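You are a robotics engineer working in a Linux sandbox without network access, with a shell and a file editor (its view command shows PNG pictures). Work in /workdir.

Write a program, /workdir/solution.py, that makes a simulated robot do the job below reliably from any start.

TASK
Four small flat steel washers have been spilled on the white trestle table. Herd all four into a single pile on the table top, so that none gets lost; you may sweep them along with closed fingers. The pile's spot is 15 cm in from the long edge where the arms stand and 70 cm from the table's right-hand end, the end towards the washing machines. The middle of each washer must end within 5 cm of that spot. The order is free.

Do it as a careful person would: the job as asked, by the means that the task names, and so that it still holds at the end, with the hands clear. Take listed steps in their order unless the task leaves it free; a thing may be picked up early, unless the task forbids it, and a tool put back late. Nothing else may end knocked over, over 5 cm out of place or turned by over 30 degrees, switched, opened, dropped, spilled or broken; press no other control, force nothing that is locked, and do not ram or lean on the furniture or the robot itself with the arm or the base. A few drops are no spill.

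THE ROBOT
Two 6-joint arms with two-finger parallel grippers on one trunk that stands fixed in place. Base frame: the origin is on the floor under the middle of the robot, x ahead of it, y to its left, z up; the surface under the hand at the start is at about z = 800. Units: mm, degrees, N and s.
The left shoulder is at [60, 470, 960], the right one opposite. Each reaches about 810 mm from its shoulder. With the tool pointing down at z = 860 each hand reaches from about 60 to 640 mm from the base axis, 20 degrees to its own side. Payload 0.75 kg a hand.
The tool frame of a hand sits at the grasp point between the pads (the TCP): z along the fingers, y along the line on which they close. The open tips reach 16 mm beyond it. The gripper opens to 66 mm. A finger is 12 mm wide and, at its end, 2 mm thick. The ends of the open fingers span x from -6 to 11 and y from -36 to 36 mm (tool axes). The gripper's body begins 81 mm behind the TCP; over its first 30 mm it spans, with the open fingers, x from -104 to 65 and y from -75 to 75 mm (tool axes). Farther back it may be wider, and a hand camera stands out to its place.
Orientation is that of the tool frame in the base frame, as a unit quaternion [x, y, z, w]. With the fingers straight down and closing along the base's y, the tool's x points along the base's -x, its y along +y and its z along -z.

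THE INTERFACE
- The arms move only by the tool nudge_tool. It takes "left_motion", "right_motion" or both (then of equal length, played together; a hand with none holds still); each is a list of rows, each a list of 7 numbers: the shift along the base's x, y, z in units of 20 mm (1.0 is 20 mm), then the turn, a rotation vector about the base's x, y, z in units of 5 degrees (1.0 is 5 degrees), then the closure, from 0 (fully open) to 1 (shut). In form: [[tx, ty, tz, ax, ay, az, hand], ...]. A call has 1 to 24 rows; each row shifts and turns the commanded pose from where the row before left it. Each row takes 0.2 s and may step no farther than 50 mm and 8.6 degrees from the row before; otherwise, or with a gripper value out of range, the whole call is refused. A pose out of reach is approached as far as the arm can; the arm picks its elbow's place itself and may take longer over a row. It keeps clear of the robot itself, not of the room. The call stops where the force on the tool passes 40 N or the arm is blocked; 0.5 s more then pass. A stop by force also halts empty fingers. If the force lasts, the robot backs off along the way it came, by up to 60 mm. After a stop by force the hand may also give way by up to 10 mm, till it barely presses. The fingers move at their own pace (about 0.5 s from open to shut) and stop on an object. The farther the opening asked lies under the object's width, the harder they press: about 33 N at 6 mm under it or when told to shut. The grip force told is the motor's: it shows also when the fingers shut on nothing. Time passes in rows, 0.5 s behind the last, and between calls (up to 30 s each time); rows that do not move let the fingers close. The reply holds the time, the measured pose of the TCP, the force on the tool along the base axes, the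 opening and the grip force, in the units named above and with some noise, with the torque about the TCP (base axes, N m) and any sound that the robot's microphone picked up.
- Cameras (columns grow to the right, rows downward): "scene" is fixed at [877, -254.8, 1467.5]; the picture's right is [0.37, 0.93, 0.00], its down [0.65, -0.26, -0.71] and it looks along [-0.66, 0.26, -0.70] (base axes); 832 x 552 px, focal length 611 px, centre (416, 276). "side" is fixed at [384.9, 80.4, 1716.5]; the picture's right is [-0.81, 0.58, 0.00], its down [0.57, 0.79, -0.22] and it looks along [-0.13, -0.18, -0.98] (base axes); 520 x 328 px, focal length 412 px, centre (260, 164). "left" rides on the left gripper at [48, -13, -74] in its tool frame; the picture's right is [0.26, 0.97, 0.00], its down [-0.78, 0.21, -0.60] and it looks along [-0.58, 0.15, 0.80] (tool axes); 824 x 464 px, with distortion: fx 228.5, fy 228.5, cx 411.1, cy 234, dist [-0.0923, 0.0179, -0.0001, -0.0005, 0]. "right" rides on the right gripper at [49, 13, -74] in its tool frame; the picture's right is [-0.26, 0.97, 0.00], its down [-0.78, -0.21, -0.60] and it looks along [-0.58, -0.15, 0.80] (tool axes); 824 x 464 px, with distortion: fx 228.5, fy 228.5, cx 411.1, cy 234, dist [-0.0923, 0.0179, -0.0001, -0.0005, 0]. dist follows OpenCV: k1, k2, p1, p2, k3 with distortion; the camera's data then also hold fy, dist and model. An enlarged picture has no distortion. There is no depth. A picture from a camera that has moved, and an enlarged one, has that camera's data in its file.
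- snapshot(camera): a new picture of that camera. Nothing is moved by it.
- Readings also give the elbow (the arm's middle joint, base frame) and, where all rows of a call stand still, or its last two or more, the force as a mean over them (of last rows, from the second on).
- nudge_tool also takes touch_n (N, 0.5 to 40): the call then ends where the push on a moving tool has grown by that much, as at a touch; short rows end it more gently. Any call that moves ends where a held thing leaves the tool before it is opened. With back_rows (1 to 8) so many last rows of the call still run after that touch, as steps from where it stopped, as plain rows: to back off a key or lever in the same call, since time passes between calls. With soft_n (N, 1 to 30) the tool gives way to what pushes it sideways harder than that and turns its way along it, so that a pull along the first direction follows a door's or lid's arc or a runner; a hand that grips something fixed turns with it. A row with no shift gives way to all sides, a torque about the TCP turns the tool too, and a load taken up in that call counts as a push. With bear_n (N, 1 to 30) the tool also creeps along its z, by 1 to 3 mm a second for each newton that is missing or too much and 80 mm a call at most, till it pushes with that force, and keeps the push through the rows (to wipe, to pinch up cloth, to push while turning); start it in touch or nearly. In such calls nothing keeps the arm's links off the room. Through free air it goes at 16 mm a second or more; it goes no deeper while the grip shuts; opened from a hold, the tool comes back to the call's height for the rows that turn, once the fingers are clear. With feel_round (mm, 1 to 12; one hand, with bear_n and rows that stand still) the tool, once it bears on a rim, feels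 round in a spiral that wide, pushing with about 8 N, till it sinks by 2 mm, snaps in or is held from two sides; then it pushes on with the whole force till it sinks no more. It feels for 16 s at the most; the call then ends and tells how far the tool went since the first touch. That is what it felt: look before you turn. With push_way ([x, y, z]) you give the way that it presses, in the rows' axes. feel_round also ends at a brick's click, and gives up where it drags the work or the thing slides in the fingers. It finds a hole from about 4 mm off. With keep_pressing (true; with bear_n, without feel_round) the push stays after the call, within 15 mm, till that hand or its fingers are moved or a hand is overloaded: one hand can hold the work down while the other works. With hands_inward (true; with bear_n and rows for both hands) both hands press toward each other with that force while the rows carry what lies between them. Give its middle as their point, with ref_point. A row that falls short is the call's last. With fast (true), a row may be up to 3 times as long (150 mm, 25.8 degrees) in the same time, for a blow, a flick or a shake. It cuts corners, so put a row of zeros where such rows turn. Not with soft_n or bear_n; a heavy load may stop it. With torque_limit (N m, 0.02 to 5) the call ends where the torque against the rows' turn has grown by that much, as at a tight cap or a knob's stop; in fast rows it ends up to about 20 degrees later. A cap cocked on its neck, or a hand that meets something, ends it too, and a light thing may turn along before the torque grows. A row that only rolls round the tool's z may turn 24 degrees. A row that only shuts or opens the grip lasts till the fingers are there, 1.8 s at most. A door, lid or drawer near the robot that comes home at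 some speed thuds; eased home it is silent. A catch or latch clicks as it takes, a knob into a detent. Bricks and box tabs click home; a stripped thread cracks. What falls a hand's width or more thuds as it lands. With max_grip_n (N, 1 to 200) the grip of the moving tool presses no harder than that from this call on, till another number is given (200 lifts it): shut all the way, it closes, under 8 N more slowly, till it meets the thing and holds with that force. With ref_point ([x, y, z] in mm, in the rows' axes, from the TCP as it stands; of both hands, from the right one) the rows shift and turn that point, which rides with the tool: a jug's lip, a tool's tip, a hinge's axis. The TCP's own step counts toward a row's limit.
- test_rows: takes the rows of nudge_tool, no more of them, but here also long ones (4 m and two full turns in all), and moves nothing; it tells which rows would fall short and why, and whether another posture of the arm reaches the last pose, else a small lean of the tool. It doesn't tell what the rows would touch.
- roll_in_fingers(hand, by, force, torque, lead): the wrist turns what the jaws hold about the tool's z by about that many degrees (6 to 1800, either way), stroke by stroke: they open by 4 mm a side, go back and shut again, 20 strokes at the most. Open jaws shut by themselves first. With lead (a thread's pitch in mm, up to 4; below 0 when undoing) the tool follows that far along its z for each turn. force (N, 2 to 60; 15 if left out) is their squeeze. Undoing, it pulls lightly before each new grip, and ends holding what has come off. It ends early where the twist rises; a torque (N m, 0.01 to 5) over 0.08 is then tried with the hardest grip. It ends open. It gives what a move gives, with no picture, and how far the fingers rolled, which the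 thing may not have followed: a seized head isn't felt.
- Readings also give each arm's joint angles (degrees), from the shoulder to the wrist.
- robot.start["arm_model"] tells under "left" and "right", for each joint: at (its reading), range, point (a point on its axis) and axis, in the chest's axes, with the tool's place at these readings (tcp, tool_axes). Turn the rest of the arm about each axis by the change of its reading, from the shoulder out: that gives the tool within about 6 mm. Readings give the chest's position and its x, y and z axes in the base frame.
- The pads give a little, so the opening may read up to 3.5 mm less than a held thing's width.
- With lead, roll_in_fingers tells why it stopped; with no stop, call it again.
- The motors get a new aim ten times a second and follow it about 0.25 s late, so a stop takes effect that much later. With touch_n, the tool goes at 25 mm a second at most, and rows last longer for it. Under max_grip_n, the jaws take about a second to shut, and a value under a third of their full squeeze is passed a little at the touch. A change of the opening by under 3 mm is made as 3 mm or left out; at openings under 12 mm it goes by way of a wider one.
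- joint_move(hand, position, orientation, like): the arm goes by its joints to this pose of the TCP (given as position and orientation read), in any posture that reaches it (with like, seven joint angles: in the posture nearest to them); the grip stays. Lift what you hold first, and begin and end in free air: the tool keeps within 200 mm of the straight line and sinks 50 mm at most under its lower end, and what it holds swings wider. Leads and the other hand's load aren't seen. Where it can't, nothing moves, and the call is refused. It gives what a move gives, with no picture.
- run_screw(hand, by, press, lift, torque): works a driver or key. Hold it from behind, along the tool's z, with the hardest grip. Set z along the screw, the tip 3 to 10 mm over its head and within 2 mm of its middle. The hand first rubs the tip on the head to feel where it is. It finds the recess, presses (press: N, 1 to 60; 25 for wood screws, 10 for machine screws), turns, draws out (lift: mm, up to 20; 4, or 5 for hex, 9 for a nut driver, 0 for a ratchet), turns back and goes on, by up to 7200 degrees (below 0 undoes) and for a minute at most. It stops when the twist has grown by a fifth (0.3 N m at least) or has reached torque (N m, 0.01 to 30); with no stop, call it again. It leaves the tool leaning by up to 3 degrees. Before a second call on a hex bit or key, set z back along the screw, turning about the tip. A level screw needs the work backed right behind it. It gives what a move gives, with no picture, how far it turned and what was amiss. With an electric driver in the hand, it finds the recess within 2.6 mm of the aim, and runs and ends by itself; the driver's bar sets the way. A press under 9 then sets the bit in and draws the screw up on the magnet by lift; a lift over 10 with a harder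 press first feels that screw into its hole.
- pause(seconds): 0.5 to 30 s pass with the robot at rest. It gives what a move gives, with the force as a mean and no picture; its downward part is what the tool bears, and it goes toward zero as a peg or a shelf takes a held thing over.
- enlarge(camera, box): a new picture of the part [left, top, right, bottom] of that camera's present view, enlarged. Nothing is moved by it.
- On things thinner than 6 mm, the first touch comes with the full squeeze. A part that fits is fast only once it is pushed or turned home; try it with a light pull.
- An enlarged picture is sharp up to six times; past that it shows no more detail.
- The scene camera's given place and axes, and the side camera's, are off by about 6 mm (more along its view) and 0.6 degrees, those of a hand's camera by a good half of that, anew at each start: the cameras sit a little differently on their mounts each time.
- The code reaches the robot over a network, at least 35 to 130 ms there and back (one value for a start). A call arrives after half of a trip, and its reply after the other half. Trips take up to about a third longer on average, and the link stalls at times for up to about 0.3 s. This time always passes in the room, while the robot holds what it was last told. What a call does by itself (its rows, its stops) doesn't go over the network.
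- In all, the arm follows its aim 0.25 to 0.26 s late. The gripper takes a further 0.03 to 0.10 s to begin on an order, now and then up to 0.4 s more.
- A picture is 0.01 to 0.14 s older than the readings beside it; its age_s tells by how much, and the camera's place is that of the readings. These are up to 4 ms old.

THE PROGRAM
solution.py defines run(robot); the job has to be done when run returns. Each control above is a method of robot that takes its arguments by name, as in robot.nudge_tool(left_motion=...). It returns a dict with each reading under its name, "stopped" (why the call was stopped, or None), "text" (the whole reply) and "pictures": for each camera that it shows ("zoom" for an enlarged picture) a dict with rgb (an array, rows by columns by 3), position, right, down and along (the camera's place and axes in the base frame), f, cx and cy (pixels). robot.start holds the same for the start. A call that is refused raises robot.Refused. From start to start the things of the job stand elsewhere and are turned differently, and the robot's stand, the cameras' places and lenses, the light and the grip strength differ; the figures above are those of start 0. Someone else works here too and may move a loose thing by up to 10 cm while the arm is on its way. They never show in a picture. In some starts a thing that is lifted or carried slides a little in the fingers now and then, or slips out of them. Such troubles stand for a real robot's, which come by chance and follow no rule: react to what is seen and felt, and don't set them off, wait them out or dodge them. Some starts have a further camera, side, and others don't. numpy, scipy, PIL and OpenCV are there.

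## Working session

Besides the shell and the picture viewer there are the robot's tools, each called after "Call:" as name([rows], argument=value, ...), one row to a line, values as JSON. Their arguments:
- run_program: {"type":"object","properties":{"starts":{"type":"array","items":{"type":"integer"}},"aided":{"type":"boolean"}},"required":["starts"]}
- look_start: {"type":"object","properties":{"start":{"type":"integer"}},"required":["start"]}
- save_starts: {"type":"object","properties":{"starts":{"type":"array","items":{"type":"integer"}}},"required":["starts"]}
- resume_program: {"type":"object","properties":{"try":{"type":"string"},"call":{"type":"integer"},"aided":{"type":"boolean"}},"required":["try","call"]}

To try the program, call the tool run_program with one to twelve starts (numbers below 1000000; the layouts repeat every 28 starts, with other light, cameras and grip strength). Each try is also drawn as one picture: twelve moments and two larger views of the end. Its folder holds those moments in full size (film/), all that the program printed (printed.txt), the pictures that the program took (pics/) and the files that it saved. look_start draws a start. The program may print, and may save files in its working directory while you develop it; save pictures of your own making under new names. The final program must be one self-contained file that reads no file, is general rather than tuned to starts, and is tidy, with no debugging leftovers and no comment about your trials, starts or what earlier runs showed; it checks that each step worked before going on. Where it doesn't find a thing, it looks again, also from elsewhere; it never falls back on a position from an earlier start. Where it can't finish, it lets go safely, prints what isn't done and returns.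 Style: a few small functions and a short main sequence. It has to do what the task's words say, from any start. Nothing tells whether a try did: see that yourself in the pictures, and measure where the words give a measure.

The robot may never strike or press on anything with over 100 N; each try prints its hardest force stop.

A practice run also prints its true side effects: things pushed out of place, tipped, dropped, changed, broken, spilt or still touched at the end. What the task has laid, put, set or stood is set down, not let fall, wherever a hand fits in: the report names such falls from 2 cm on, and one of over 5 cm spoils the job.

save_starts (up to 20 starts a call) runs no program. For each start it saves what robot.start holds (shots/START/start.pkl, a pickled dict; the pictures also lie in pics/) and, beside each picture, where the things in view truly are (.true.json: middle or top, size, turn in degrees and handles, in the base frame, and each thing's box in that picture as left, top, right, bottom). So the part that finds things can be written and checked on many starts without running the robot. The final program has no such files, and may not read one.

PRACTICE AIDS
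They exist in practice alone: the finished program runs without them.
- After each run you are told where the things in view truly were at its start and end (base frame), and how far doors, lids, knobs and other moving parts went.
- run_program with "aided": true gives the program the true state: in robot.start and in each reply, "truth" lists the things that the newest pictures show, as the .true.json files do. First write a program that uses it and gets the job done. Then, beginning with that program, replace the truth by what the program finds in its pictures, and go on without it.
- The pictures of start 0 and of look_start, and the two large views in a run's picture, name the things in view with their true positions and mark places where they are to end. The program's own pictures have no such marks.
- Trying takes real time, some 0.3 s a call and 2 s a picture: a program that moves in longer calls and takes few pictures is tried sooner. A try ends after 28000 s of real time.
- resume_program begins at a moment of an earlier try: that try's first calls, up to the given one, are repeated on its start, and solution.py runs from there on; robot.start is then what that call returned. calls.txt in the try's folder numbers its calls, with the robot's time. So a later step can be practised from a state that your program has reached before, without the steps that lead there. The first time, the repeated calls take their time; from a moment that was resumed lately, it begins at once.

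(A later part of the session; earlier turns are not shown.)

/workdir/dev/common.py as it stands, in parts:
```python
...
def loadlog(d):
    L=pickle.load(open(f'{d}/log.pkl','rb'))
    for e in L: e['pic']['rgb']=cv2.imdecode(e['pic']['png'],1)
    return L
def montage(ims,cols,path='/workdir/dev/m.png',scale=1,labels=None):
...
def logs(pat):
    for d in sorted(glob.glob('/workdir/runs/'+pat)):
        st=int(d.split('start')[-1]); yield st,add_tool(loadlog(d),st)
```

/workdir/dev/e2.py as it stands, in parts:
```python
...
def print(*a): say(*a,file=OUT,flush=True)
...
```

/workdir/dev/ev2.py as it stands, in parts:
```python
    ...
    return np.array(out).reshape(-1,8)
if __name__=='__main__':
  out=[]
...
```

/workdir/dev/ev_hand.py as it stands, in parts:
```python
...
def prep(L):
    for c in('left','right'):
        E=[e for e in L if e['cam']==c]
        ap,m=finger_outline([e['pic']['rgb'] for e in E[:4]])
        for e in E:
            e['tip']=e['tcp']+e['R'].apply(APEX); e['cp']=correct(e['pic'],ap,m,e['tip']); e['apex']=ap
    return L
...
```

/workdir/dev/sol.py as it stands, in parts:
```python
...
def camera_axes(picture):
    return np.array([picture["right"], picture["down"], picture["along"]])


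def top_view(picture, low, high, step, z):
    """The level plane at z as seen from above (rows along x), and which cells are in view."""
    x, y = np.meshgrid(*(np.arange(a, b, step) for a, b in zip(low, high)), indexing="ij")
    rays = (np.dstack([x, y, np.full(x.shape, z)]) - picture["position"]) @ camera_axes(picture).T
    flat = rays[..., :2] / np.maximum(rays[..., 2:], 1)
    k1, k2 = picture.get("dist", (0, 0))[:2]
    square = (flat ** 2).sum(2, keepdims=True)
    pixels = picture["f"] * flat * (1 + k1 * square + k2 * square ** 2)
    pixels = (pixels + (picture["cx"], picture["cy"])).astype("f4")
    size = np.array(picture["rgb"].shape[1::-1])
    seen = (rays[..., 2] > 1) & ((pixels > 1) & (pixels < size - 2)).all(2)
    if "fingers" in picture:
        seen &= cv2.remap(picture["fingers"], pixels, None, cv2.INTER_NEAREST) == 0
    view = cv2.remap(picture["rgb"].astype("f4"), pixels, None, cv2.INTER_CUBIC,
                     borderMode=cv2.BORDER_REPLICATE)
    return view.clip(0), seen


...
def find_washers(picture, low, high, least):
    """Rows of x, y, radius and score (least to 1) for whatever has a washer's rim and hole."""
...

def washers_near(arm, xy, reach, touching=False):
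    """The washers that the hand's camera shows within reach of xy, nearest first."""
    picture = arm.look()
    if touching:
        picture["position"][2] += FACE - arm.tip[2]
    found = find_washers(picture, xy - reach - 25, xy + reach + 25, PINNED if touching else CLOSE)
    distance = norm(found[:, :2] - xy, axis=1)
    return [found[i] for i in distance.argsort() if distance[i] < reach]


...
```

Call:
run_program(starts=[0,7], aided=true)

```text
start 0: the program ran to its end; ended at 226 s after 177 calls; force stops 0; side effects: none; picture: runs/008_start0/film.png
truly, at the start (base frame, mm): fender washer middle [289.0, 69.0, 801.0], turned 135.0 degrees; trestle table top [600.0, -75.0, 800.0], turned -90.0 degrees; fender washer middle [360.0, -226.0, 801.0], turned -63.0 degrees; fender washer middle [589.0, -60.0, 801.0], turned -133.0 degrees; fender washer middle [445.0, 106.0, 801.0], turned -36.0 degrees; radio tuning knob middle [333.0, -483.0, 856.0], turned to 0.0 degrees (shut 0.0, open 270.0); magazine catch middle [574.0, -343.0, 830.0], slid to -0.0 (shut 0.0, open 4.0); oak sill middle [501.0, 350.0, 808.0], turned -90.0 degrees; radio volume knob middle [331.0, -529.0, 856.0], turned to 0.0 degrees (shut 0.0, open 270.0); nailer magazine middle [642.0, -343.0, 842.0], slid to 0.1 (shut 0.0, open 70.0); wax tin middle [631.0, 50.0, 814.0], turned -90.0 degrees
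truly, at the end (base frame, mm): fender washer middle [336.0, -111.0, 801.0], turned 137.0 degrees; trestle table top [600.0, -75.0, 800.0], turned -90.0 degrees; fender washer middle [363.0, -118.0, 801.0], turned -70.0 degrees; fender washer middle [338.0, -87.0, 801.0], turned -131.0 degrees; fender washer middle [362.0, -91.0, 801.0], turned -37.0 degrees; radio tuning knob middle [333.0, -483.0, 856.0], turned to 0.0 degrees (shut 0.0, open 270.0); radio volume knob middle [331.0, -529.0, 856.0], turned to 0.0 degrees (shut 0.0, open 270.0); radio middle [278.0, -580.0, 896.0], turned 88.0 degrees; oak sill middle [501.0, 350.0, 808.0], turned -90.0 degrees; magazine catch middle [574.0, -343.0, 830.0], slid to -0.0 (shut 0.0, open 4.0); nailer magazine middle [642.0, -343.0, 842.0], slid to 0.1 (shut 0.0, open 70.0); primed baseboard middle [661.0, 350.0, 808.0], turned -90.0 degrees
truly, parts that move: radio tuning knob turns from 0 (shut) to 270 (open) degrees: 0 at the start, 0 to 0 on the way, 0 at the end; magazine catch slides from 0 (shut) to 4 (open) mm: -0 at the start, -0 to -0 on the way, -0 at the end; radio volume knob turns from 0 (shut) to 270 (open) degrees: 0 at the start, 0 to 0 on the way, 0 at the end; nailer magazine slides from 0 (shut) to 70 (open) mm: 0.1 at the start, 0.1 to 0.1 on the way, 0.1 at the end; nailer trigger slides from 0 (shut) to 6 (open) mm: -0 at the start, -0 to -0 on the way, -0 at the end; nailer nose slides from 0 (shut) to 6 (open) mm: -0 at the start, -0 to -0 on the way, -0 at the end; compressor fan turns from 0 (shut) to 360 (open) degrees: 0 at the start, 0 to 0 on the way, 0 at the end
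herd: no washer is seen near (360, -93)
herd: no washer is seen near (626, -70)
Done: all four washers lie in the pile.
RESULT [18. 22. 18. 15.] spot err [-4.  2.] laps 2 t 225.7 calls 110 pics 66

start 7: the program ran to its end; ended at 847 s after 661 calls; force stops 0; side effects: none; picture: runs/008_start7/film.png
truly, at the start (base frame, mm): fender washer middle [260.0, 124.0, 801.0], turned -26.0 degrees; trestle table top [600.0, -25.0, 800.0], turned -90.0 degrees; fender washer middle [305.0, -249.0, 801.0], turned 165.0 degrees; fender washer middle [503.0, 102.0, 801.0], turned 155.0 degrees; fender washer middle [393.0, 248.0, 801.0], turned -97.0 degrees; magazine catch middle [574.0, -293.0, 830.0], slid to -0.0 (shut 0.0, open 4.0); radio tuning knob middle [333.0, -433.0, 856.0], turned to 0.0 degrees (shut 0.0, open 270.0); wax tin middle [600.0, 142.0, 814.0], turned -90.0 degrees; nailer magazine middle [642.0, -293.0, 842.0], slid to 0.1 (shut 0.0, open 70.0); radio volume knob middle [331.0, -479.0, 856.0], turned to 0.0 degrees (shut 0.0, open 270.0); oak sill middle [470.0, 442.0, 808.0], turned -90.0 degrees; radio middle [278.0, -530.0, 896.0], turned 88.0 degrees; door casing piece middle [715.0, 30.0, 807.0], turned -86.0 degrees
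truly, at the end (base frame, mm): fender washer middle [312.0, -17.0, 801.0], turned -21.0 degrees; trestle table top [600.0, -25.0, 800.0], turned -90.0 degrees; fender washer middle [326.0, -85.0, 801.0], turned 163.0 degrees; fender washer middle [356.0, -63.0, 801.0], turned 154.0 degrees; fender washer middle [353.0, -87.0, 801.0], turned -97.0 degrees; radio tuning knob middle [333.0, -433.0, 856.0], turned to 0.0 degrees (shut 0.0, open 270.0); radio volume knob middle [331.0, -479.0, 856.0], turned to 0.0 degrees (shut 0.0, open 270.0); radio middle [278.0, -530.0, 896.0], turned 88.0 degrees; oak sill middle [470.0, 442.0, 808.0], turned -90.0 degrees; magazine catch middle [574.0, -293.0, 830.0], slid to -0.0 (shut 0.0, open 4.0); nailer magazine middle [642.0, -293.0, 842.0], slid to 0.1 (shut 0.0, open 70.0); primed baseboard middle [630.0, 442.0, 808.0], turned -90.0 degrees; wax tin middle [600.0, 142.0, 814.0], turned -90.0 degrees; brad nailer middle [680.0, -365.0, 830.0], turned -90.0 degrees; nailer trigger middle [700.0, -378.0, 830.0], slid to -0.0 (shut 0.0, open 6.0)
truly, parts that move: magazine catch slides from 0 (shut) to 4 (open) mm: -0 at the start, -0 to -0 on the way, -0 at the end; radio tuning knob turns from 0 (shut) to 270 (open) degrees: 0 at the start, 0 to 0 on the way, 0 at the end; nailer magazine slides from 0 (shut) to 70 (open) mm: 0.1 at the start, 0.1 to 0.1 on the way, 0.1 at the end; radio volume knob turns from 0 (shut) to 270 (open) degrees: 0 at the start, 0 to 0 on the way, 0 at the end; nailer trigger slides from 0 (shut) to 6 (open) mm: -0 at the start, -0 to -0 on the way, -0 at the end; nailer nose slides from 0 (shut) to 6 (open) mm: -0 at the start, -0 to -0 on the way, -0 at the end; compressor fan turns from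 0 (shut) to 360 (open) degrees: 0 at the start, 0 to 0 on the way, 0 at the end
herd: no washer is seen near (251, 137)
herd: the fingertip did not come down on the washer
herd: the washer found is in the pile already
herd: no washer is seen near (250, 135)
herd: the washer found is in the pile already
herd: no washer is seen near (251, 137)
herd: the fingertip did not come down on the washer
herd: the washer found is in the pile already
herd: the fingertip did not come down on the washer
herd: the fingertip did not come down on the washer
herd: no washer is seen near (299, 8)
herd: the washer found is in the pile already
herd: no washer is seen near (300, 6)
herd: no washer is seen near (300, 4)
herd: no washer is seen near (586, -86)
herd: no washer is seen near (588, -84)
herd: the washer found is in the pile already
herd: the washer found is in the pile already
herd: the fingertip did not come down on the washer
herd: no washer is seen near (299, -2)
herd: no washer is seen near (299, -5)
herd: no washer is seen near (546, -110)
Not done: only 3 of the 4 washers were seen in the pile.
RESULT [50. 42. 14. 37.] spot err [-16. -11.] laps 6 t 846.9 calls 451 pics 209
```

```bash
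cd /workdir; cut -c1-210 runs/008_start7/out.txt | sed -n 1,95p
```

```text
    survey/park/travel/rise right [ 334. -114. 1020.] err [ 1.3  2.  -7.9] lean [-0.19  0.01] F [12. 18.  6.]
    survey/park/travel right [ 300 -380 1020] err [ 2.7 -0.4 12.2] lean [-0.21 -0.02] F [12.  6.  4.]
    survey/survey/travel left [ 240.  110. 1020.] err [ 0.6  0.7 -6.6] lean [-0.2  -0.02] F [  7. -15.   5.]
    survey/survey/travel left [ 430.  190. 1020.] err [-3.7  0.4  7.9] lean [-0.2   0.02] F [-13.  10.  -8.]
    survey/survey/travel left [ 300.  380. 1020.] err [ 5.  -3.8  1.4] lean [-0.2   0.01] F [10. -6.  4.]
    survey/survey/travel right [ 240. -110. 1020.] err [-5.4 -1.1  0.2] lean [-0.21  0.  ] F [ -5. -15.  -7.]
    survey/survey/travel right [ 430. -190. 1020.] err [-0.   0.6 -0.5] lean [-0.2 -0. ] F [-16. -11.  -9.]
    survey/survey/travel right [ 300. -380. 1020.] err [ 5.   1.4 -0. ] lean [-0.2 -0. ] F [12.  7.  3.]
    measure_spot/measure_spot/measure_border/travel right [ 240. -100. 1020.] err [-2.9 -2.3  2.2] lean [-0.2  0. ] F [ -4. -17.  -8.]
    measure_spot/measure_spot/measure_border/travel right [ 203. -100. 1020.] err [ 2.7  5.1 -6.6] lean [-0.2   0.02] F [ 5. 15.  3.]
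    measure_spot/measure_spot/measure_border right [ 203. -100.  855.] err [-2.2 -5.  11.3] lean [-0.21 -0.02] F [1. 4. 7.]
    measure_spot/measure_spot/measure_border/travel/rise right [ 200. -105. 1020.] err [  0.2   1.6 -17.5] lean [-0.19  0.04] F [-0. -1. -9.]
    measure_spot/measure_spot/measure_border/travel/rise right [ 200. -105. 1020.] err [0.3 0.5 0.1] lean [-0.2   0.01] F [ 0. -1. -8.]
    measure_spot/measure_spot/measure_border/travel right [ 424. -740. 1020.] err [-1.2 -0.6 10.4] lean [-0.2  -0.05] F [-14.  13.  -9.]
    measure_spot/measure_spot/measure_border/travel right [ 424. -759. 1020.] err [-0.3  1.6  2. ] lean [-0.2  -0.01] F [-6.  6. -0.]
    measure_spot/measure_spot/measure_border right [ 424. -759.  855.] err [ 0.3 -1.1  3.5] lean [-0.2   0.01] F [ 3. -3.  6.]
    measure_spot/measure_spot/park/travel/rise right [ 424. -760. 1020.] err [  0.9   0.7 -21.5] lean [-0.17 -0.03] F [ -0.   2. -10.]
    measure_spot/measure_spot/park/travel/rise right [ 424. -760. 1020.] err [ 0.2 -0.3 -1.1] lean [-0.2 -0. ] F [-1.  1. -9.]
    measure_spot/measure_spot/park/travel right [ 300 -380 1020] err [ 1.7 -0.2 18.1] lean [-0.22  0.04] F [6. 1. 2.]
SPOT [333.58 -60.95] [600.0, -25.0, 800.0]
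STRAYS [[305.0, -247.0], [256.0, 123.0], [492.0, 94.0], [389.0, 242.0]] true [[260.0, 124.0], [305.0, -249.0], [503.0, 102.0], [393.0, 248.0]]
    herd/pin/travel right [ 305. -247. 1020.] err [-4.2 -4.5  1. ] lean [-0.2   0.01] F [ -8. -10.  -5.]
    herd/pin right [ 305. -247.  880.] err [1.7 4.2 7. ] lean [-0.21 -0.01] F [2. 2. 7.]
12 herd/pin tip [ 306.5 -243.1  887. ] found [[296.5, -229.44, 18.37, 0.75]] true [[305.0, -249.0, 34.0]]
    herd/pin right [ 296. -229.  835.] err [ 1.6 -0.4 -1.7] lean [-0.2  -0.01] F [3. 2. 8.]
13 herd/pin tip [ 298.1 -229.9  833.3] found [[295.5, -235.44, 17.75, 0.9]] true [[305.0, -249.0, 34.0]]
    herd/pin right [ 295. -235.  808.] err [-2.1 -0.4 -0.4] lean [-0.2 -0. ] F [2. 3. 8.]
14 herd/pin tip [ 294.9 -234.7  801.8] found [[294.0, -238.94, 15.65, 0.35]] true [[306.0, -248.0, 34.0]]
    herd/slide right [ 308. -177.  802.] err [-0.2 -5.8 -0.5] lean [-0.2   0.01] F [ -7. -14.  10.]
15 herd/slide tip [ 307.5 -183.3  801.4] found [[308.3, -187.46, 16.7, 0.36]] true [[319.0, -198.0, 34.0]]
    herd/slide right [ 319. -120.  801.] err [ 1.1 -0.1  0.3] lean [-0.2  0. ] F [ -7. -16.   9.]
16 herd/slide tip [ 319.7 -120.4  801.6] found [[320.03, -125.09, 16.0, 0.38]] true [[332.0, -135.0, 34.0]]
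    herd/slide right [ 287. -102.  802.] err [3.3 2.1 0.3] lean [-0.2  -0.01] F [ 0. -7.  9.]
17 herd/slide tip [ 290.6 -100.1  801.9] found [[291.09, -105.08, 16.0, 0.38]] true [[304.0, -115.0, 34.0]]
    herd/slide right [305. -84. 802.] err [-6.9  0.1 -0.3] lean [-0.2 -0. ] F [ -8. -17.  10.]
18 herd/slide tip [298.2 -83.9 801.7] found [[299.15, -88.91, 16.35, 0.38]] true [[311.0, -99.0, 34.0]]
    herd/slide right [318. -71. 802.] err [-1.5  2.   0.2] lean [-0.2 -0. ] F [-10. -16.  10.]
19 herd/slide tip [316.5 -68.5 801.9] found [[318.1, -72.89, 17.05, 0.37]] true [[329.0, -83.0, 34.0]]
    herd/slide/rise right [316. -69. 880.] err [ -0.2  -8.  -25.1] lean [-0.18  0.05] F [-1. -2. -9.]
    herd/slide/rise right [316. -69. 880.] err [ 0.4  1.6 -0.2] lean [-0.2  0. ] F [ 0. -2. -9.]
    count_pile right [334. -61. 880.] err [-0.1  3.6 16.8] lean [-0.22 -0.04] F [-10. -17.  -2.]
20 count_pile tip [333.5 -57.4 896.8] found [[315.55, -64.81, 18.06, 0.76]] true [[329.0, -85.0, 34.0]]
    herd/pin/travel/rise right [ 334.  -57. 1020.] err [ 1.9  1.9 -7.2] lean [-0.2   0.01] F [ -8. -15.  -9.]
    herd/pin/travel right [ 256.  123. 1020.] err [ 1.7 -2.4  3.3] lean [-0.32 -0.39] F [ -7. -27.  -9.]
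    herd/pin right [256. 123. 880.] err [-0.4  1.3  6.3] lean [-0.29 -0.26] F [2. 3. 5.]
21 herd/pin tip [255.1 124.3 886.3] found [[246.76, 142.38, 11.37, 0.9]] true [[260.0, 124.0, 22.0]]
    herd/pin right [247. 142. 835.] err [ 0.7 -4.6 -4.6] lean [-0.27 -0.26] F [ -7. -28.   2.]
22 herd/pin tip [247.4 137.8 830.4] found [[250.76, 136.88, 11.8, 0.93]] true [[260.0, 124.0, 22.0]]
    herd/pin right [251. 137. 808.] err [-2.   4.   0.5] lean [-0.28 -0.29] F [ 1. -0.  3.]
23 herd/pin tip [250.3 144.4 806.7] found [] true [[261.0, 126.0, 22.0]]
    count_pile/travel/rise right [ 250.  144. 1020.] err [  0.4   0.8 -41.5] lean [-0.35 -0.39] F [-0. -4. -9.]
    count_pile/travel/rise right [ 250.  144. 1020.] err [ 1.2  2.3 -1.4] lean [-0.36 -0.44] F [ 0. -1. -9.]
    count_pile/travel right [ 334.  -61. 1020.] err [ 1.9  2.3 18.9] lean [-0.2  -0.03] F [12. 22.  6.]
    count_pile right [334. -61. 880.] err [-4.4 -6.4 19. ] lean [-0.21 -0.03] F [2. 3. 6.]
24 count_pile tip [329.2 -67.4 899. ] found [[317.51, -65.13, 17.32, 0.68]] true [[329.0, -85.0, 34.0]]
    herd/park/travel/rise right [ 329.  -67. 1020.] err [  1.7  -1.5 -21.7] lean [-0.18  0.04] F [ -2.  -4. -10.]
    herd/park/travel/rise right [ 329.  -67. 1020.] err [ 0.6  0.3 -2.9] lean [-0.2   0.01] F [ -0.  -2. -10.]
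    herd/park/travel right [ 300 -380 1020] err [ 0.8  4.2 17.9] lean [-0.22  0.57] F [10. 10.  2.]
    herd/pin/travel left [ 492.   94. 1020.] err [-1.6  5.  -3.7] lean [-0.36  0.12] F [-18.  18.  -9.]
    herd/pin left [492.  94. 880.] err [-1.2 -2.2  5.2] lean [-0.25  0.04] F [ 2. -1.  5.]
25 herd/pin tip [490.5  92.  885.2] found [[501.44, 100.59, 13.36, 0.96]] true [[503.0, 102.0, 28.0]]
    herd/pin left [501. 101. 835.] err [-1.1  0.2 -3. ] lean [-0.23 -0.  ] F [-10.   9.   3.]
26 herd/pin tip [500.3 100.8 832. ] found [[501.44, 101.59, 13.2, 0.96]] true [[503.0, 102.0, 28.0]]
    herd/pin left [501. 102. 808.] err [-0.7  1.6  0.6] lean [-0.21 -0.01] F [-9.  7.  3.]
27 herd/pin tip [503.6 100.7 801.7] found [[501.94, 100.59, 13.55, 0.47]] true [[504.0, 101.0, 28.0]]
    herd/slide left [451.  50. 802.] err [11.6  8.   0.6] lean [-0.21  0.03] F [11. -6.  9.]
28 herd/slide tip [462.7  58.5 802.3] found [[461.66, 58.4, 13.55, 0.42]] true [[465.0, 59.0, 28.0]]
    herd/slide left [398.   0. 802.] err [-3.3 -1.5  0.3] lean [-0.23  0.05] F [-8. 20.  8.]
29 herd/slide tip [394.8  -1.4 802.7] found [[395.29, -0.47, 13.55, 0.37]] true [[399.0, 0.0, 28.0]]
    herd/slide/rise left [395.  -1. 880.] err [-11.4   1.  -35.1] lean [-0.21  0.03] F [-1.  2. -9.]
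    herd/slide/rise left [395.  -1. 880.] err [-0.3 -1.8 -0.2] lean [-0.24  0.08] F [ 4. -8. -6.]
    herd/park/travel/rise left [ 395.   -3. 1020.] err [ 7.  -6.1  2. ] lean [-0.36  0.2 ] F [-2.  4. -8.]
    herd/park/travel left [ 300  380 1020] err [-0.2 -0.5 26.7] lean [-0.22  0.04] F [ 8. -6.  3.]
    herd/pin/travel right [ 395.   -0. 1020.] err [-2.7 -5.9 -1.9] lean [-0.36 -0.18] F [-13. -21.  -8.]
    herd/pin right [395.  -0. 880.] err [-1.4  3.6  5.5] lean [-0.24 -0.1 ] F [3. 5. 6.]
30 herd/pin tip [393.9   3.2 885.5] found [[383.91, 19.66, 15.01, 0.82]] true [[392.0, 1.0, 28.0]]
    herd/pin right [384.  20. 835.] err [-0.3 -5.6 -6.2] lean [-0.23 -0.06] F [-13. -22.  -0.]
31 herd/pin tip [383.6  14.  828.8] found [[383.91, 14.66, 15.3, 0.77]] true [[392.0, 1.0, 28.0]]
    herd/pin right [384.  15. 808.] err [0.6 4.2 5.1] lean [-0.24 -0.09] F [4. 8. 6.]
32 herd/pin tip [385.6  20.6 803.9] found [[385.41, 13.16, 14.6, 0.47]] true [[393.0, 3.0, 28.0]]
    herd/pin/rise right [386.  21. 860.] err [ -3.4  -9.6 -37.6] lean [-0.25 -0.03] F [-1. -3. -9.]
    herd/pin/rise right [386.  21. 860.] err [0.3 1.1 0.1] lean [-0.28 -0.08] F [-1. -2. -9.]
    herd/pin right [385.  13. 835.] err [-0.4  2.4  6.6] lean [-0.25 -0.09] F [13. 24. -2.]
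33 herd/pin tip [385.   15.5 841.6] found [[383.41, 12.16, 15.3, 0.86]] true [[392.0, -1.0, 28.0]]
    herd/pin right [383.  12. 808.] err [ 2.9  1.6 20.6] lean [-0.25 -0.07] F [-12. -22.  -1.]
34 herd/pin tip [387.6  15.5 808.3] found [[379.91, 10.16, 13.9, 0.63]] true [[392.0, -1.0, 28.0]]
    herd/pin/rise right [388.  15. 860.] err [ -3.1  -6.9 -31.8] lean [-0.25 -0.04] F [-1. -3. -9.]
    herd/pin/rise right [388.  15. 860.] err [0.5 2.2 2.4] lean [-0.28 -0.08] F [-1. -4. -9.]
    herd/pin right [380.  10. 835.] err [ 2.3  3.9 19.8] lean [-0.26 -0.07] F [ 3.  5. -1.]
35 herd/pin tip [382.2  14.  854.8] found [[382.41, 13.66, 15.3, 0.85]] true [[392.0, -1.0, 28.0]]
    herd/pin right [382.  14. 808.] err [-1.7 -1.   6.8] lean [-0.24 -0.04] F [ -9. -14.   3.]
36 herd/pin tip [383.1  16.9 803.1] found [[384.41, 10.16, 14.6, 0.36]] true [[393.0, 0.0, 28.0]]
    herd/slide right [370.  -1. 803.] err [ 3.4  4.7 -0.8] lean [-0.22 -0.01] F [13. 21.  8.]
37 herd/slide tip [373.5   3.4 802.3] found [[374.85, -3.72, 14.25, 0.38]] true [[384.0, -14.0, 28.0]]
    herd/slide right [378.  -8. 802.] err [-5.5  4.1 -0.2] lean [-0.19 -0.01] F [ 7. 19. 10.]
```

```bash
cd /workdir; cat > /tmp/a.py <<'E'
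import sys,time; sys.path.insert(0,'/workdir/dev')
from common import *; from ev_hand import prep
import sol
np.set_printoptions(precision=1,suppress=True,linewidth=200)
for st,L in logs('007_start[76]*'):
    if st==6: continue
    prep(L)
    for n,e in enumerate(L):
        if e['label'] not in('hover80','hover25','down','dragged','after80'): continue
        p=e['cp']; t=e['tip']; W=np.array(e['W'])
        D=sol.find_washers(p,t[:2]-50,t[:2]+50,0.3)
        if not len(D): continue
        d=D[D[:,3].argmax()]; w=W[np.linalg.norm(W[:,:2]-d[:2],axis=1).argmin()]
        print(st,e['cam'],e['label'],t,'lean',-100*e['R'].apply([0,0,1])[:2],'err',d[:2]-w[:2],'r',round(d[2]*2/w[3],2),e['apex'])
E
python3 /tmp/a.py; grep -E "^[0-9]+ |SPOT|STRAYS" runs/008_start0/out.txt | cut -c1-170
```

```text
63 left hover80 [254.  124.5 883.1] lean [-0.5  0.7] err [-5.1 -4.7] r 1.01 [416.2 187. ]
63 left hover25 [252.9 126.2 823.8] lean [ 0.1 -0.1] err [-3.6 -2.8] r 0.91 [416.2 187. ]
63 left down [254.3 123.4 802.6] lean [-0.1  0.3] err [-3.7 -3.1] r 0.98 [416.2 187. ]
63 left dragged [326.3 -42.7 803.6] lean [-0.6  2. ] err [-3.2 -1.2] r 0.98 [416.2 187. ]
63 left after80 [328.2 -36.2 864.4] lean [-2.1  3.7] err [-4.2 -2.6] r 0.99 [416.2 187. ]
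63 right hover80 [ 302.9 -243.   884.8] lean [-1.4 -1.4] err [-1.3 15.4] r 0.98 [400.8 186. ]
63 right hover25 [ 298.6 -247.2  825.1] lean [0.1 0.1] err [-2.9 11.3] r 1.0 [400.8 186. ]
63 right down [ 298.9 -249.8  801.3] lean [-0.5 -0.6] err [-3.1  9.2] r 0.98 [400.8 186. ]
63 right dragged [324.1 -64.4 802.1] lean [ 0.3 -0.1] err [-1.9 11.1] r 0.98 [400.8 186. ]
63 right after80 [323.6 -67.7 871. ] lean [2.8 3.8] err [ -2.9 -11.3] r 1.5 [400.8 186. ]
63 left hover80 [490.9 105.2 880.5] lean [-0.6  0.2] err [-3.  -3.8] r 0.94 [416.2 187. ]
63 left hover25 [495.7 100.4 829.3] lean [-0.4  0.1] err [-2.3 -2.6] r 0.94 [416.2 187. ]
63 left dragged [358.6 -38.6 803.4] lean [-3.3  5.2] err [-3.4 -0.1] r 1.0 [416.2 187. ]
63 left after80 [346.7 -38.4 866.4] lean [-4.5  9.9] err [-3.1 -3.2] r 1.0 [416.2 187. ]
63 left hover80 [375.8 257.7 893. ] lean [-2.2  1.3] err [-2.1 -4.5] r 0.94 [416.2 187. ]
63 left hover25 [382.3 249.1 823.6] lean [-0.2  0.1] err [-1.7 -2.9] r 0.95 [416.2 187. ]
63 left dragged [350.5 -61.5 802.4] lean [-7.1 13.1] err [0. 1.] r 0.98 [416.2 187. ]
63 left after80 [337.5 -58.1 859.1] lean [-7.4 14.4] err [-0.8 -1.3] r 0.98 [416.2 187. ]
63 right hover80 [396.3 -95.5 882.6] lean [-0.9 -0.8] err [-2.5 15.6] r 1.05 [400.8 186. ]
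63 right hover25 [398.  -96.1 825.9] lean [-0.1  0. ] err [-3.5 11.4] r 0.98 [400.8 186. ]
63 right down [400.5 -96.1 801.9] lean [-0.4 -0.3] err [-1.5 10.4] r 1.1 [400.8 186. ]
63 right dragged [353.3 -62.8 802. ] lean [ 0.3 -0. ] err [-1.7 13.2] r 0.98 [400.8 186. ]
63 right after80 [344.7 -64.3 871.1] lean [3.7 3.8] err [ -6.6 -11.8] r 1.51 [400.8 186. ]
7 left hover80 [265.3 118.3 885.4] lean [-0.9  0.5] err [-4.4 -3.8] r 0.97 [418.8 191. ]
7 left hover25 [258.6 123.  826.2] lean [-0.5  0.1] err [-2.4 -2.5] r 0.95 [418.8 191. ]
7 left down [253.2 123.5 802.9] lean [0.  0.1] err [-4.3 -3. ] r 0.95 [418.8 191. ]
7 left dragged [324.8 -42.1 803.5] lean [-0.1  1.8] err [-2.7 -2.1] r 1.01 [418.8 191. ]
7 left after80 [327.1 -35.6 864.7] lean [-2.3  4.5] err [-3.8 -2. ] r 0.96 [418.8 191. ]
7 right hover80 [ 302.3 -232.7  885.6] lean [-1.6 -0.9] err [-5.4 17.9] r 1.06 [405.8 189. ]
7 right hover25 [ 298.7 -243.2  825.4] lean [-0.2 -0.4] err [-3.3 11.8] r 1.06 [405.8 189. ]
7 right down [ 298.6 -248.3  801.3] lean [-0.2 -0.4] err [-2.9 10.7] r 1.09 [405.8 189. ]
7 right dragged [323.1 -62.8 801.8] lean [ 0.  -0.2] err [-1.9 14.7] r 1.07 [405.8 189. ]
7 right after80 [323.3 -67.6 871.8] lean [3.  4.1] err [ -4.6 -10.8] r 1.62 [405.8 189. ]
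7 left hover80 [504.5  96.6 881.5] lean [-0.5  0. ] err [-1.3 -2.8] r 0.94 [418.8 191. ]
7 left dragged [361.7 -39.8 803.5] lean [-2.9  5.2] err [-2.3  0.7] r 0.98 [418.8 191. ]
7 left after80 [349.1 -39.2 864.5] lean [-4.5  9.6] err [-2.6 -3.7] r 0.94 [418.8 191. ]
7 left hover80 [382.1 241.  893.1] lean [-2.1  1.4] err [-1.1 -4.8] r 0.94 [418.8 191. ]
7 left hover25 [383.1 242.8 823.5] lean [0.1 0. ] err [-1.4 -2.7] r 0.91 [418.8 191. ]
7 left dragged [351.3 -61.6 802.3] lean [-7.3 13.6] err [ 0.3 -0.1] r 0.95 [418.8 191. ]
7 left after80 [340.  -55.4 858.9] lean [-7.3 14.3] err [-1.  -1.4] r 0.95 [418.8 191. ]
7 right hover80 [394.8 -97.7 883.8] lean [-0.8 -0.3] err [-3.2 17.5] r 1.05 [405.8 189. ]
7 right hover25 [398.9 -93.  824.2] lean [-0.4  0.2] err [-4.1 14.5] r 1.14 [405.8 189. ]
7 right down [399.5 -95.2 799.7] lean [-0.6 -0. ] err [-3.  11.8] r 1.1 [405.8 189. ]
7 right dragged [351.5 -66.2 800.2] lean [0.6 1. ] err [-6.5 13.3] r 1.09 [405.8 189. ]
7 right after80 [334.3 -60.  869.8] lean [4.5 3.8] err [-5.3 19.3] r 1.0 [405.8 189. ]
7 right hover80 [396.3 -89.3 885.6] lean [-1.1 -1. ] err [-4.4 17.1] r 1.09 [405.8 189. ]
7 right hover25 [399.5 -87.6 824.8] lean [-0.   0.1] err [-3.5 13.9] r 1.1 [405.8 189. ]
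7 right down [400.  -90.  801.7] lean [-0.2 -0.1] err [-3. 12.] r 1.1 [405.8 189. ]
7 right dragged [355.9 -66.2 800.2] lean [0.3 0.4] err [-7.1 14.8] r 1.09 [405.8 189. ]
7 right after80 [337.7 -60.9 869.5] lean [5.  3.6] err [-12.1  -9.8] r 1.61 [405.8 189. ]
7 right hover80 [386.6 -89.5 883.7] lean [-0.6 -0.7] err [-3.  18.2] r 1.05 [405.8 189. ]
7 right hover25 [389.3 -85.9 827.1] lean [-0.7 -0.1] err [-3.2 13.6] r 1.1 [405.8 189. ]
7 right down [385.7 -82.6 800. ] lean [0.5 1. ] err [-2.3 10.9] r 1.14 [405.8 189. ]
7 right dragged [362.8 -77.3 799.8] lean [-1.2  1.6] err [-11.7 -11.3] r 1.65 [405.8 189. ]
7 right after80 [339.6 -70.9 871. ] lean [5.6 4.8] err [-11.1  -9.5] r 1.62 [405.8 189. ]
SPOT [345.84 -98.25] [600.0, -75.0, 800.0]
STRAYS [[348.0, -226.0], [462.0, 101.0], [586.0, -57.0], [626.0, -70.0]] true [[289.0, 69.0], [360.0, -226.0], [589.0, -60.0], [445.0, 106.0]]
12 herd/pin tip [ 347.6 -223.6  883.2] found [[353.67, -225.5, 17.35, 0.9]] true [[360.0, -226.0, 34.0]]
13 herd/pin tip [ 353.2 -225.2  834.7] found [[356.17, -227.0, 18.1, 0.91]] true [[360.0, -226.0, 34.0]]
14 herd/pin tip [ 358.  -226.6  801.1] found [[356.67, -229.5, 14.6, 0.35]] true [[361.0, -225.0, 34.0]]
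15 herd/slide tip [ 354.5 -166.4  801.8] found [[354.39, -169.45, 16.0, 0.37]] true [[358.0, -166.0, 34.0]]
16 herd/slide tip [ 386.7 -136.3  801.6] found [[389.22, -138.78, 18.1, 0.39]] true [[390.0, -136.0, 34.0]]
17 herd/slide tip [ 377.8 -127.   802. ] found [[379.17, -129.58, 17.75, 0.39]] true [[381.0, -127.0, 34.0]]
18 herd/slide tip [ 359.7 -109.7  802. ] found [[361.91, -112.49, 17.75, 0.38]] true [[363.0, -110.0, 34.0]]
19 count_pile tip [348.2 -98.2 880.5] found [[352.98, -111.31, 18.03, 0.88]] true [[360.0, -111.0, 34.0]]
20 herd/pin tip [459.8  98.6 884.3] found [[448.07, 97.6, 10.58, 0.95]] true [[445.0, 106.0, 22.0]]
21 herd/pin tip [450.7 100.2 835.1] found [[446.07, 98.6, 10.75, 0.97]] true [[445.0, 106.0, 22.0]]
22 herd/pin tip [447.1  96.7 800.5] found [[445.07, 98.1, 11.8, 0.51]] true [[446.0, 105.0, 22.0]]
23 herd/slide tip [426.9  52.7 800.3] found [[425.07, 54.87, 11.45, 0.51]] true [[427.0, 62.0, 22.0]]
24 herd/slide tip [398.5  -1.5 800.7] found [[397.01, 1.04, 11.1, 0.47]] true [[400.0, 9.0, 22.0]]
25 herd/pin tip [395.6   4.4 885.1] found [[391.12, 7.64, 11.38, 0.8]] true [[397.0, 9.0, 22.0]]
26 herd/pin tip [393.3   6.  835. ] found [[393.62, 6.64, 11.8, 0.73]] true [[397.0, 9.0, 22.0]]
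27 herd/pin tip [393.4   7.7 802.6] found [[397.12, 9.14, 11.45, 0.31], [380.12, -1.36, 9.0, 0.31]] true [[399.0, 12.0, 22.0]]
28 herd/slide tip [370.9 -34.5 802.5] found [[373.93, -33.43, 10.4, 0.29]] true [[376.0, -30.0, 22.0]]
29 herd/slide tip [382.4 -47.4 802.1] found [[385.95, -45.81, 11.1, 0.29]] true [[388.0, -43.0, 22.0]]
30 herd/slide tip [373.8 -78.7 801.9] found [[377.23, -77.27, 10.4, 0.27]] true [[360.0, -111.0, 34.0], [379.0, -74.0, 22.0]]
31 herd/slide tip [359.9 -93.4 802.1] found [] true [[358.0, -114.0, 34.0], [366.0, -88.0, 22.0]]
32 count_pile tip [349.6 -97.1 883.4] found [[356.93, -91.15, 10.99, 0.72], [349.52, -119.08, 16.98, 0.86]] true [[357.0, -118.0, 34.0], [362.0, -91.0, 22.0]]
33 herd/pin tip [586.3 -56.8 886.6] found [[581.8, -61.26, 14.63, 0.85]] true [[589.0, -60.0, 28.0]]
34 herd/pin tip [580.5 -62.  832.3] found [[585.8, -63.26, 14.6, 0.76]] true [[589.0, -60.0, 28.0]]
35 herd/pin tip [589.8 -62.  801.9] found [[586.3, -65.26, 10.75, 0.36]] true [[592.0, -58.0, 28.0]]
36 herd/slide tip [542.8 -72.5 801.3] found [[545.01, -72.27, 14.6, 0.33]] true [[546.0, -69.0, 28.0]]
37 herd/slide tip [467.3 -80.8 801.7] found [[471.22, -80.42, 14.95, 0.33]] true [[472.0, -78.0, 28.0]]
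38 herd/slide tip [403.1 -89.7 801.9] found [[406.65, -89.17, 14.6, 0.33]] true [[408.0, -87.0, 28.0]]
39 herd/slide tip [380.2 -52.7 802.2] found [[384.58, -52.79, 14.6, 0.32]] true [[386.0, -50.0, 28.0]]
40 herd/slide tip [344.5 -31.2 802.6] found [[348.4, -30.78, 14.6, 0.32]] true [[350.0, -29.0, 28.0]]
41 herd/slide tip [292.4 -48.  802.6] found [[296.79, -47.58, 14.6, 0.32]] true [[298.0, -45.0, 28.0]]
42 herd/slide tip [303.  -66.3 802. ] found [[307.44, -66.42, 14.6, 0.32]] true [[309.0, -64.0, 28.0]]
43 herd/slide tip [329.4 -86.8 802. ] found [[333.75, -86.88, 14.6, 0.3]] true [[335.0, -84.0, 28.0], [362.0, -91.0, 22.0]]
44 count_pile tip [344.2 -96.8 880.7] found [[357.11, -91.48, 10.58, 0.66], [330.67, -91.48, 14.12, 0.82], [349.79, -119.61, 16.88, 0.87]] true [[357.0, -118.0, 34.0], [3
45 herd/pin tip [625.2 -69.5 882.2] found [] true []
46 count_pile tip [ 341.  -102.1  898.2] found [[356.14, -91.06, 10.74, 0.7], [330.05, -91.06, 13.78, 0.83], [348.68, -119.01, 16.83, 0.85]] true [[357.0, -118.0, 34.0], 
STRAYS [[289.0, 64.0], [632.0, -156.0]] true [[289.0, 69.0], [357.0, -118.0], [337.0, -92.0], [362.0, -91.0]]
55 herd/pin tip [287.4  64.9 885.8] found [[283.98, 67.27, 11.4, 0.79]] true [[289.0, 69.0, 22.0]]
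56 herd/pin tip [286.8  64.6 832.8] found [[287.48, 66.77, 11.45, 0.82]] true [[289.0, 69.0, 22.0]]
57 herd/pin tip [286.8  69.2 803. ] found [[287.98, 67.27, 11.45, 0.3], [259.48, 57.27, 11.1, 0.3]] true [[290.0, 70.0, 22.0]]
58 herd/slide tip [299.5  26.4 802.7] found [[301.52, 24.92, 11.8, 0.33]] true [[303.0, 28.0, 22.0]]
59 herd/slide tip [322.6 -36.4 802.3] found [[323.79, -36.15, 11.45, 0.36]] true [[325.0, -34.0, 22.0]]
60 herd/slide tip [301.4 -68.8 802.3] found [[302.98, -68.24, 11.8, 0.36]] true [[304.0, -66.0, 22.0]]
61 herd/slide tip [ 278.  -104.   802.1] found [[279.72, -103.31, 11.8, 0.38]] true [[281.0, -101.0, 22.0]]
62 herd/slide tip [ 291.1 -142.3  801.9] found [[292.82, -141.06, 11.8, 0.38]] true [[294.0, -139.0, 22.0]]
63 herd/slide tip [ 317.6 -133.1  802.1] found [[318.82, -131.9, 11.8, 0.36]] true [[320.0, -130.0, 22.0]]
64 herd/slide tip [ 334.6 -113.4  802. ] found [[334.29, -114.24, 10.75, 0.36]] true [[336.0, -111.0, 22.0], [363.0, -118.0, 34.0], [338.0, -88.0, 28.0], [362.0, -91.0, 2
65 count_pile tip [346.7 -96.1 894.6] found [[356.09, -91.03, 10.69, 0.58], [331.87, -86.19, 13.66, 0.74], [354.27, -118.27, 17.47, 0.78], [327.64, -111.61, 10.69, 0.44]]
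```

```bash
cd /workdir; cat > dev/show.py <<'E'
import sys; sys.path.insert(0,'/workdir/dev')
from common import *
import sol
def restore(e):
    p=dict(e['pic']); p['position']=p['position']+e['shift']@sol.camera_axes(p); p['fingers']=cv2.imdecode(e['fingers'],0)
    if e['touching']: p['position'][2]+=802-e['tip'][2]
    return p
def tile(e,R=None):
    p=restore(e); t=e['tip']; R=R or (35 if e['touching'] else 60); lo,hi=t[:2]-R,t[:2]+R; k=R/100
    v,seen=sol.top_view(p,lo,hi,k,802); v[~seen]*=0.5; v=v.clip(0,255).astype('u1')[:200,:200].copy()
    for d in e['found']:
        c=tuple(int(x) for x in ((d[:2]-lo)/k)[::-1]); cv2.putText(v,f'{d[3]:.2f}',(c[0]+15,c[1]+25),0,0.4,(0,220,0)); cv2.circle(v,c,2,(0,220,0))
        for a in range(0,360,30): cv2.ellipse(v,c,(int(d[2]/k),)*2,0,a,a+3,(0,220,0))
    for w in e['W']: cv2.circle(v,tuple(int(x) for x in ((w[:2]-lo)/k)[::-1]),1,(255,0,0))
    return v
if __name__=='__main__':
    ims=[];labs=[]
    for a in sys.argv[1:]:
        d,ns=a.split(':'); L=loadlog('/workdir/runs/'+d)
        for n in map(int,ns.split(',')): ims.append(tile(L[n])); labs.append(f"{d[9:]} {n} {L[n]['cam'][0]} {L[n]['label'].split('/')[-1]}")
    montage(ims,8,labels=labs)
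E
python3 dev/show.py 008_start0:14,15,22,23,27,28,30,31,35,43,57,64,65 008_start7:14,15,23,27,29,32,34,36,37; grep -E "^[0-9]+ " runs/008_start7/out.txt | sed -n 27,70p | cut -c1-200
```

```text
38 herd/slide tip [372.6  -3.7 802.1] found [[373.89, -10.5, 14.25, 0.38]] true [[383.0, -21.0, 28.0]]
39 herd/slide tip [363.9 -30.4 801.8] found [[365.14, -36.62, 14.25, 0.36]] true [[374.0, -47.0, 28.0]]
40 herd/slide tip [351.2 -44.4 802. ] found [[352.42, -50.65, 14.25, 0.36]] true [[362.0, -61.0, 28.0]]
41 count_pile tip [337.2 -59.8 886.3] found [[346.15, -48.96, 14.29, 0.81], [315.92, -65.82, 17.55, 0.63]] true [[329.0, -85.0, 34.0], [357.0, -68.0, 28.0]]
42 herd/pin tip [389.3 240.9 882.8] found [[391.58, 246.04, 10.58, 0.97]] true [[393.0, 248.0, 22.0]]
43 herd/pin tip [392.3 245.4 835.6] found [[391.58, 247.04, 10.4, 0.96]] true [[393.0, 248.0, 22.0]]
44 herd/pin tip [392.5 245.9 801.2] found [[391.58, 247.04, 10.75, 0.44]] true [[394.0, 248.0, 22.0]]
45 herd/slide tip [384.1 191.1 801.5] found [[383.82, 192.85, 10.75, 0.43]] true [[386.0, 194.0, 22.0]]
46 herd/slide tip [369.7 122.9 801.8] found [[369.91, 125.13, 11.1, 0.41]] true [[372.0, 127.0, 22.0]]
47 herd/slide tip [357.5  62.3 802.1] found [[358.39, 65.72, 11.1, 0.41]] true [[361.0, 67.0, 22.0]]
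48 herd/slide tip [346.6  -1.1 802.3] found [[347.46, 2.82, 10.75, 0.4]] true [[351.0, 4.0, 22.0]]
49 herd/pin tip [344.1   5.2 885.6] found [[339.62, 22.87, 11.44, 0.7], [341.95, -49.76, 13.88, 0.9]] true [[329.0, -85.0, 34.0], [357.0, -68.0, 28.0], [349.0, 4.0, 22.0]]
50 herd/pin tip [340.2  18.  830.1] found [[339.62, 17.37, 12.15, 0.79]] true [[349.0, 4.0, 22.0]]
51 herd/pin tip [342.2  23.7 802.4] found [[341.12, 17.37, 11.45, 0.44]] true [[351.0, 6.0, 22.0]]
52 herd/pin tip [341.6  20.9 844.2] found [[339.62, 17.87, 12.15, 0.87]] true [[350.0, 3.0, 22.0]]
53 herd/pin tip [342.2  21.1 803.2] found [[339.62, 14.37, 11.45, 0.5]] true [[350.0, 3.0, 22.0]]
54 herd/pin tip [340.5  19.5 860. ] found [[336.62, 15.87, 11.8, 0.85]] true [[348.0, 0.0, 22.0]]
55 herd/pin tip [339.3  19.4 802. ] found [[339.62, 11.87, 11.8, 0.45], [318.62, 13.87, 9.7, 0.26]] true [[349.0, 1.0, 22.0]]
56 herd/pin tip [340.1  16.8 856.5] found [[337.12, 14.87, 11.8, 0.82]] true [[348.0, -1.0, 22.0]]
57 herd/pin tip [339.8  18.2 802.2] found [[340.12, 11.37, 11.8, 0.42]] true [[349.0, 0.0, 22.0]]
58 count_pile tip [329.  -64.1 901.4] found [[345.89, -48.65, 13.87, 0.67], [316.14, -65.1, 17.42, 0.73]] true [[329.0, -85.0, 34.0], [357.0, -68.0, 28.0], [346.0, -5.0, 22.0]]
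67 herd/pin tip [300.2 -84.2 885.9] found [[317.06, -65.93, 17.95, 0.75], [349.04, -50.24, 14.7, 0.72]] true [[329.0, -85.0, 34.0], [357.0, -68.0, 28.0], [346.0, -5.0, 22.0]]
68 count_pile tip [330.8 -65.1 873.9] found [[346.57, -50.12, 14.66, 0.76], [316.39, -66.83, 17.68, 0.75]] true [[329.0, -85.0, 34.0], [357.0, -68.0, 28.0], [346.0, -5.0, 22.0]]
69 herd/pin tip [329.6  -6.6 883.4] found [[335.17, 13.25, 11.79, 0.68], [341.44, -49.96, 13.78, 0.91], [312.4, -65.91, 16.57, 0.83]] true [[329.0, -85.0, 34.0], [357.0, -68.0, 28.0], [346.0, -5.0, 22
70 herd/pin tip [333.3   6.5 830.8] found [[336.17, 9.25, 12.15, 0.76]] true [[346.0, -5.0, 22.0]]
71 herd/pin tip [337.7  16.  802.3] found [[337.67, 8.25, 11.8, 0.43]] true [[347.0, -3.0, 22.0]]
72 herd/pin tip [339.3  11.4 846.9] found [[334.67, 8.75, 11.8, 0.76]] true [[345.0, -6.0, 22.0]]
73 herd/pin tip [337.3  10.6 802.9] found [[335.67, 5.25, 11.45, 0.45]] true [[345.0, -6.0, 22.0]]
74 herd/slide tip [337.1   9.6 802.3] found [[335.66, 4.18, 11.8, 0.41]] true [[345.0, -7.0, 22.0]]
75 herd/slide tip [374.8  -4.8 802.2] found [[372.49, -9.65, 11.45, 0.45]] true [[381.0, -20.0, 22.0]]
76 herd/slide tip [402.5 -52.8 802.2] found [[400.04, -57.29, 11.45, 0.48]] true [[407.0, -67.0, 22.0]]
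77 herd/slide tip [ 388.6 -105.2  802.1] found [[386.15, -108.16, 11.45, 0.43]] true [[394.0, -119.0, 22.0]]
78 herd/slide tip [368.2 -92.6 801.7] found [[365.76, -96.02, 11.45, 0.45]] true [[357.0, -68.0, 28.0], [374.0, -107.0, 22.0]]
79 herd/slide tip [346.8 -72.2 802. ] found [[345.34, -76.17, 11.1, 0.26]] true [[328.0, -85.0, 34.0], [356.0, -63.0, 28.0], [355.0, -87.0, 22.0]]
80 count_pile tip [336.9 -61.1 882.3] found [[342.01, -69.53, 10.59, 0.71], [346.55, -44.58, 14.16, 0.64], [313.1, -65.56, 17.73, 0.66]] true [[326.0, -85.0, 34.0], [356.0, -63.0, 28.0], [353.0, -87.0
81 herd/pin tip [257.  121.3 881.6] found [[247.68, 140.79, 11.31, 0.92]] true [[260.0, 122.0, 22.0]]
82 herd/pin tip [245.9 141.1 837.8] found [[250.18, 135.29, 11.8, 0.83]] true [[260.0, 122.0, 22.0]]
83 herd/pin tip [248.5 138.7 806. ] found [] true [[261.0, 126.0, 22.0]]
84 count_pile tip [333.3 -69.4 900.2] found [[342.2, -68.04, 10.76, 0.67], [313.93, -64.27, 17.36, 0.63], [347.23, -42.28, 14.28, 0.6]] true [[326.0, -85.0, 34.0], [356.0, -63.0, 28.0], [353.0, -87.0,
93 herd/pin tip [299.5 -82.5 885.1] found [[313.7, -65.59, 17.87, 0.68], [342.49, -70.19, 10.61, 0.61], [348.25, -44.29, 14.24, 0.71]] true [[326.0, -85.0, 34.0], [356.0, -63.0, 28.0], [353.0, -87.0, 
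94 count_pile tip [332.7 -63.5 874.7] found [[341.41, -70.43, 10.51, 0.71], [346.27, -45.01, 13.92, 0.7], [313.29, -66.1, 17.71, 0.7]] true [[326.0, -85.0, 34.0], [356.0, -63.0, 28.0], [353.0, -87.0, 
95 herd/pin tip [256.4 120.3 879.5] found [[248.93, 142.34, 11.65, 0.93]] true [[261.0, 124.0, 22.0]]
96 herd/pin tip [248.9 139.9 833.9] found [[251.43, 136.84, 11.45, 0.88]] true [[261.0, 124.0, 22.0]]
97 herd/pin tip [250.7 144.  806.8] found [] true [[262.0, 126.0, 22.0]]
```

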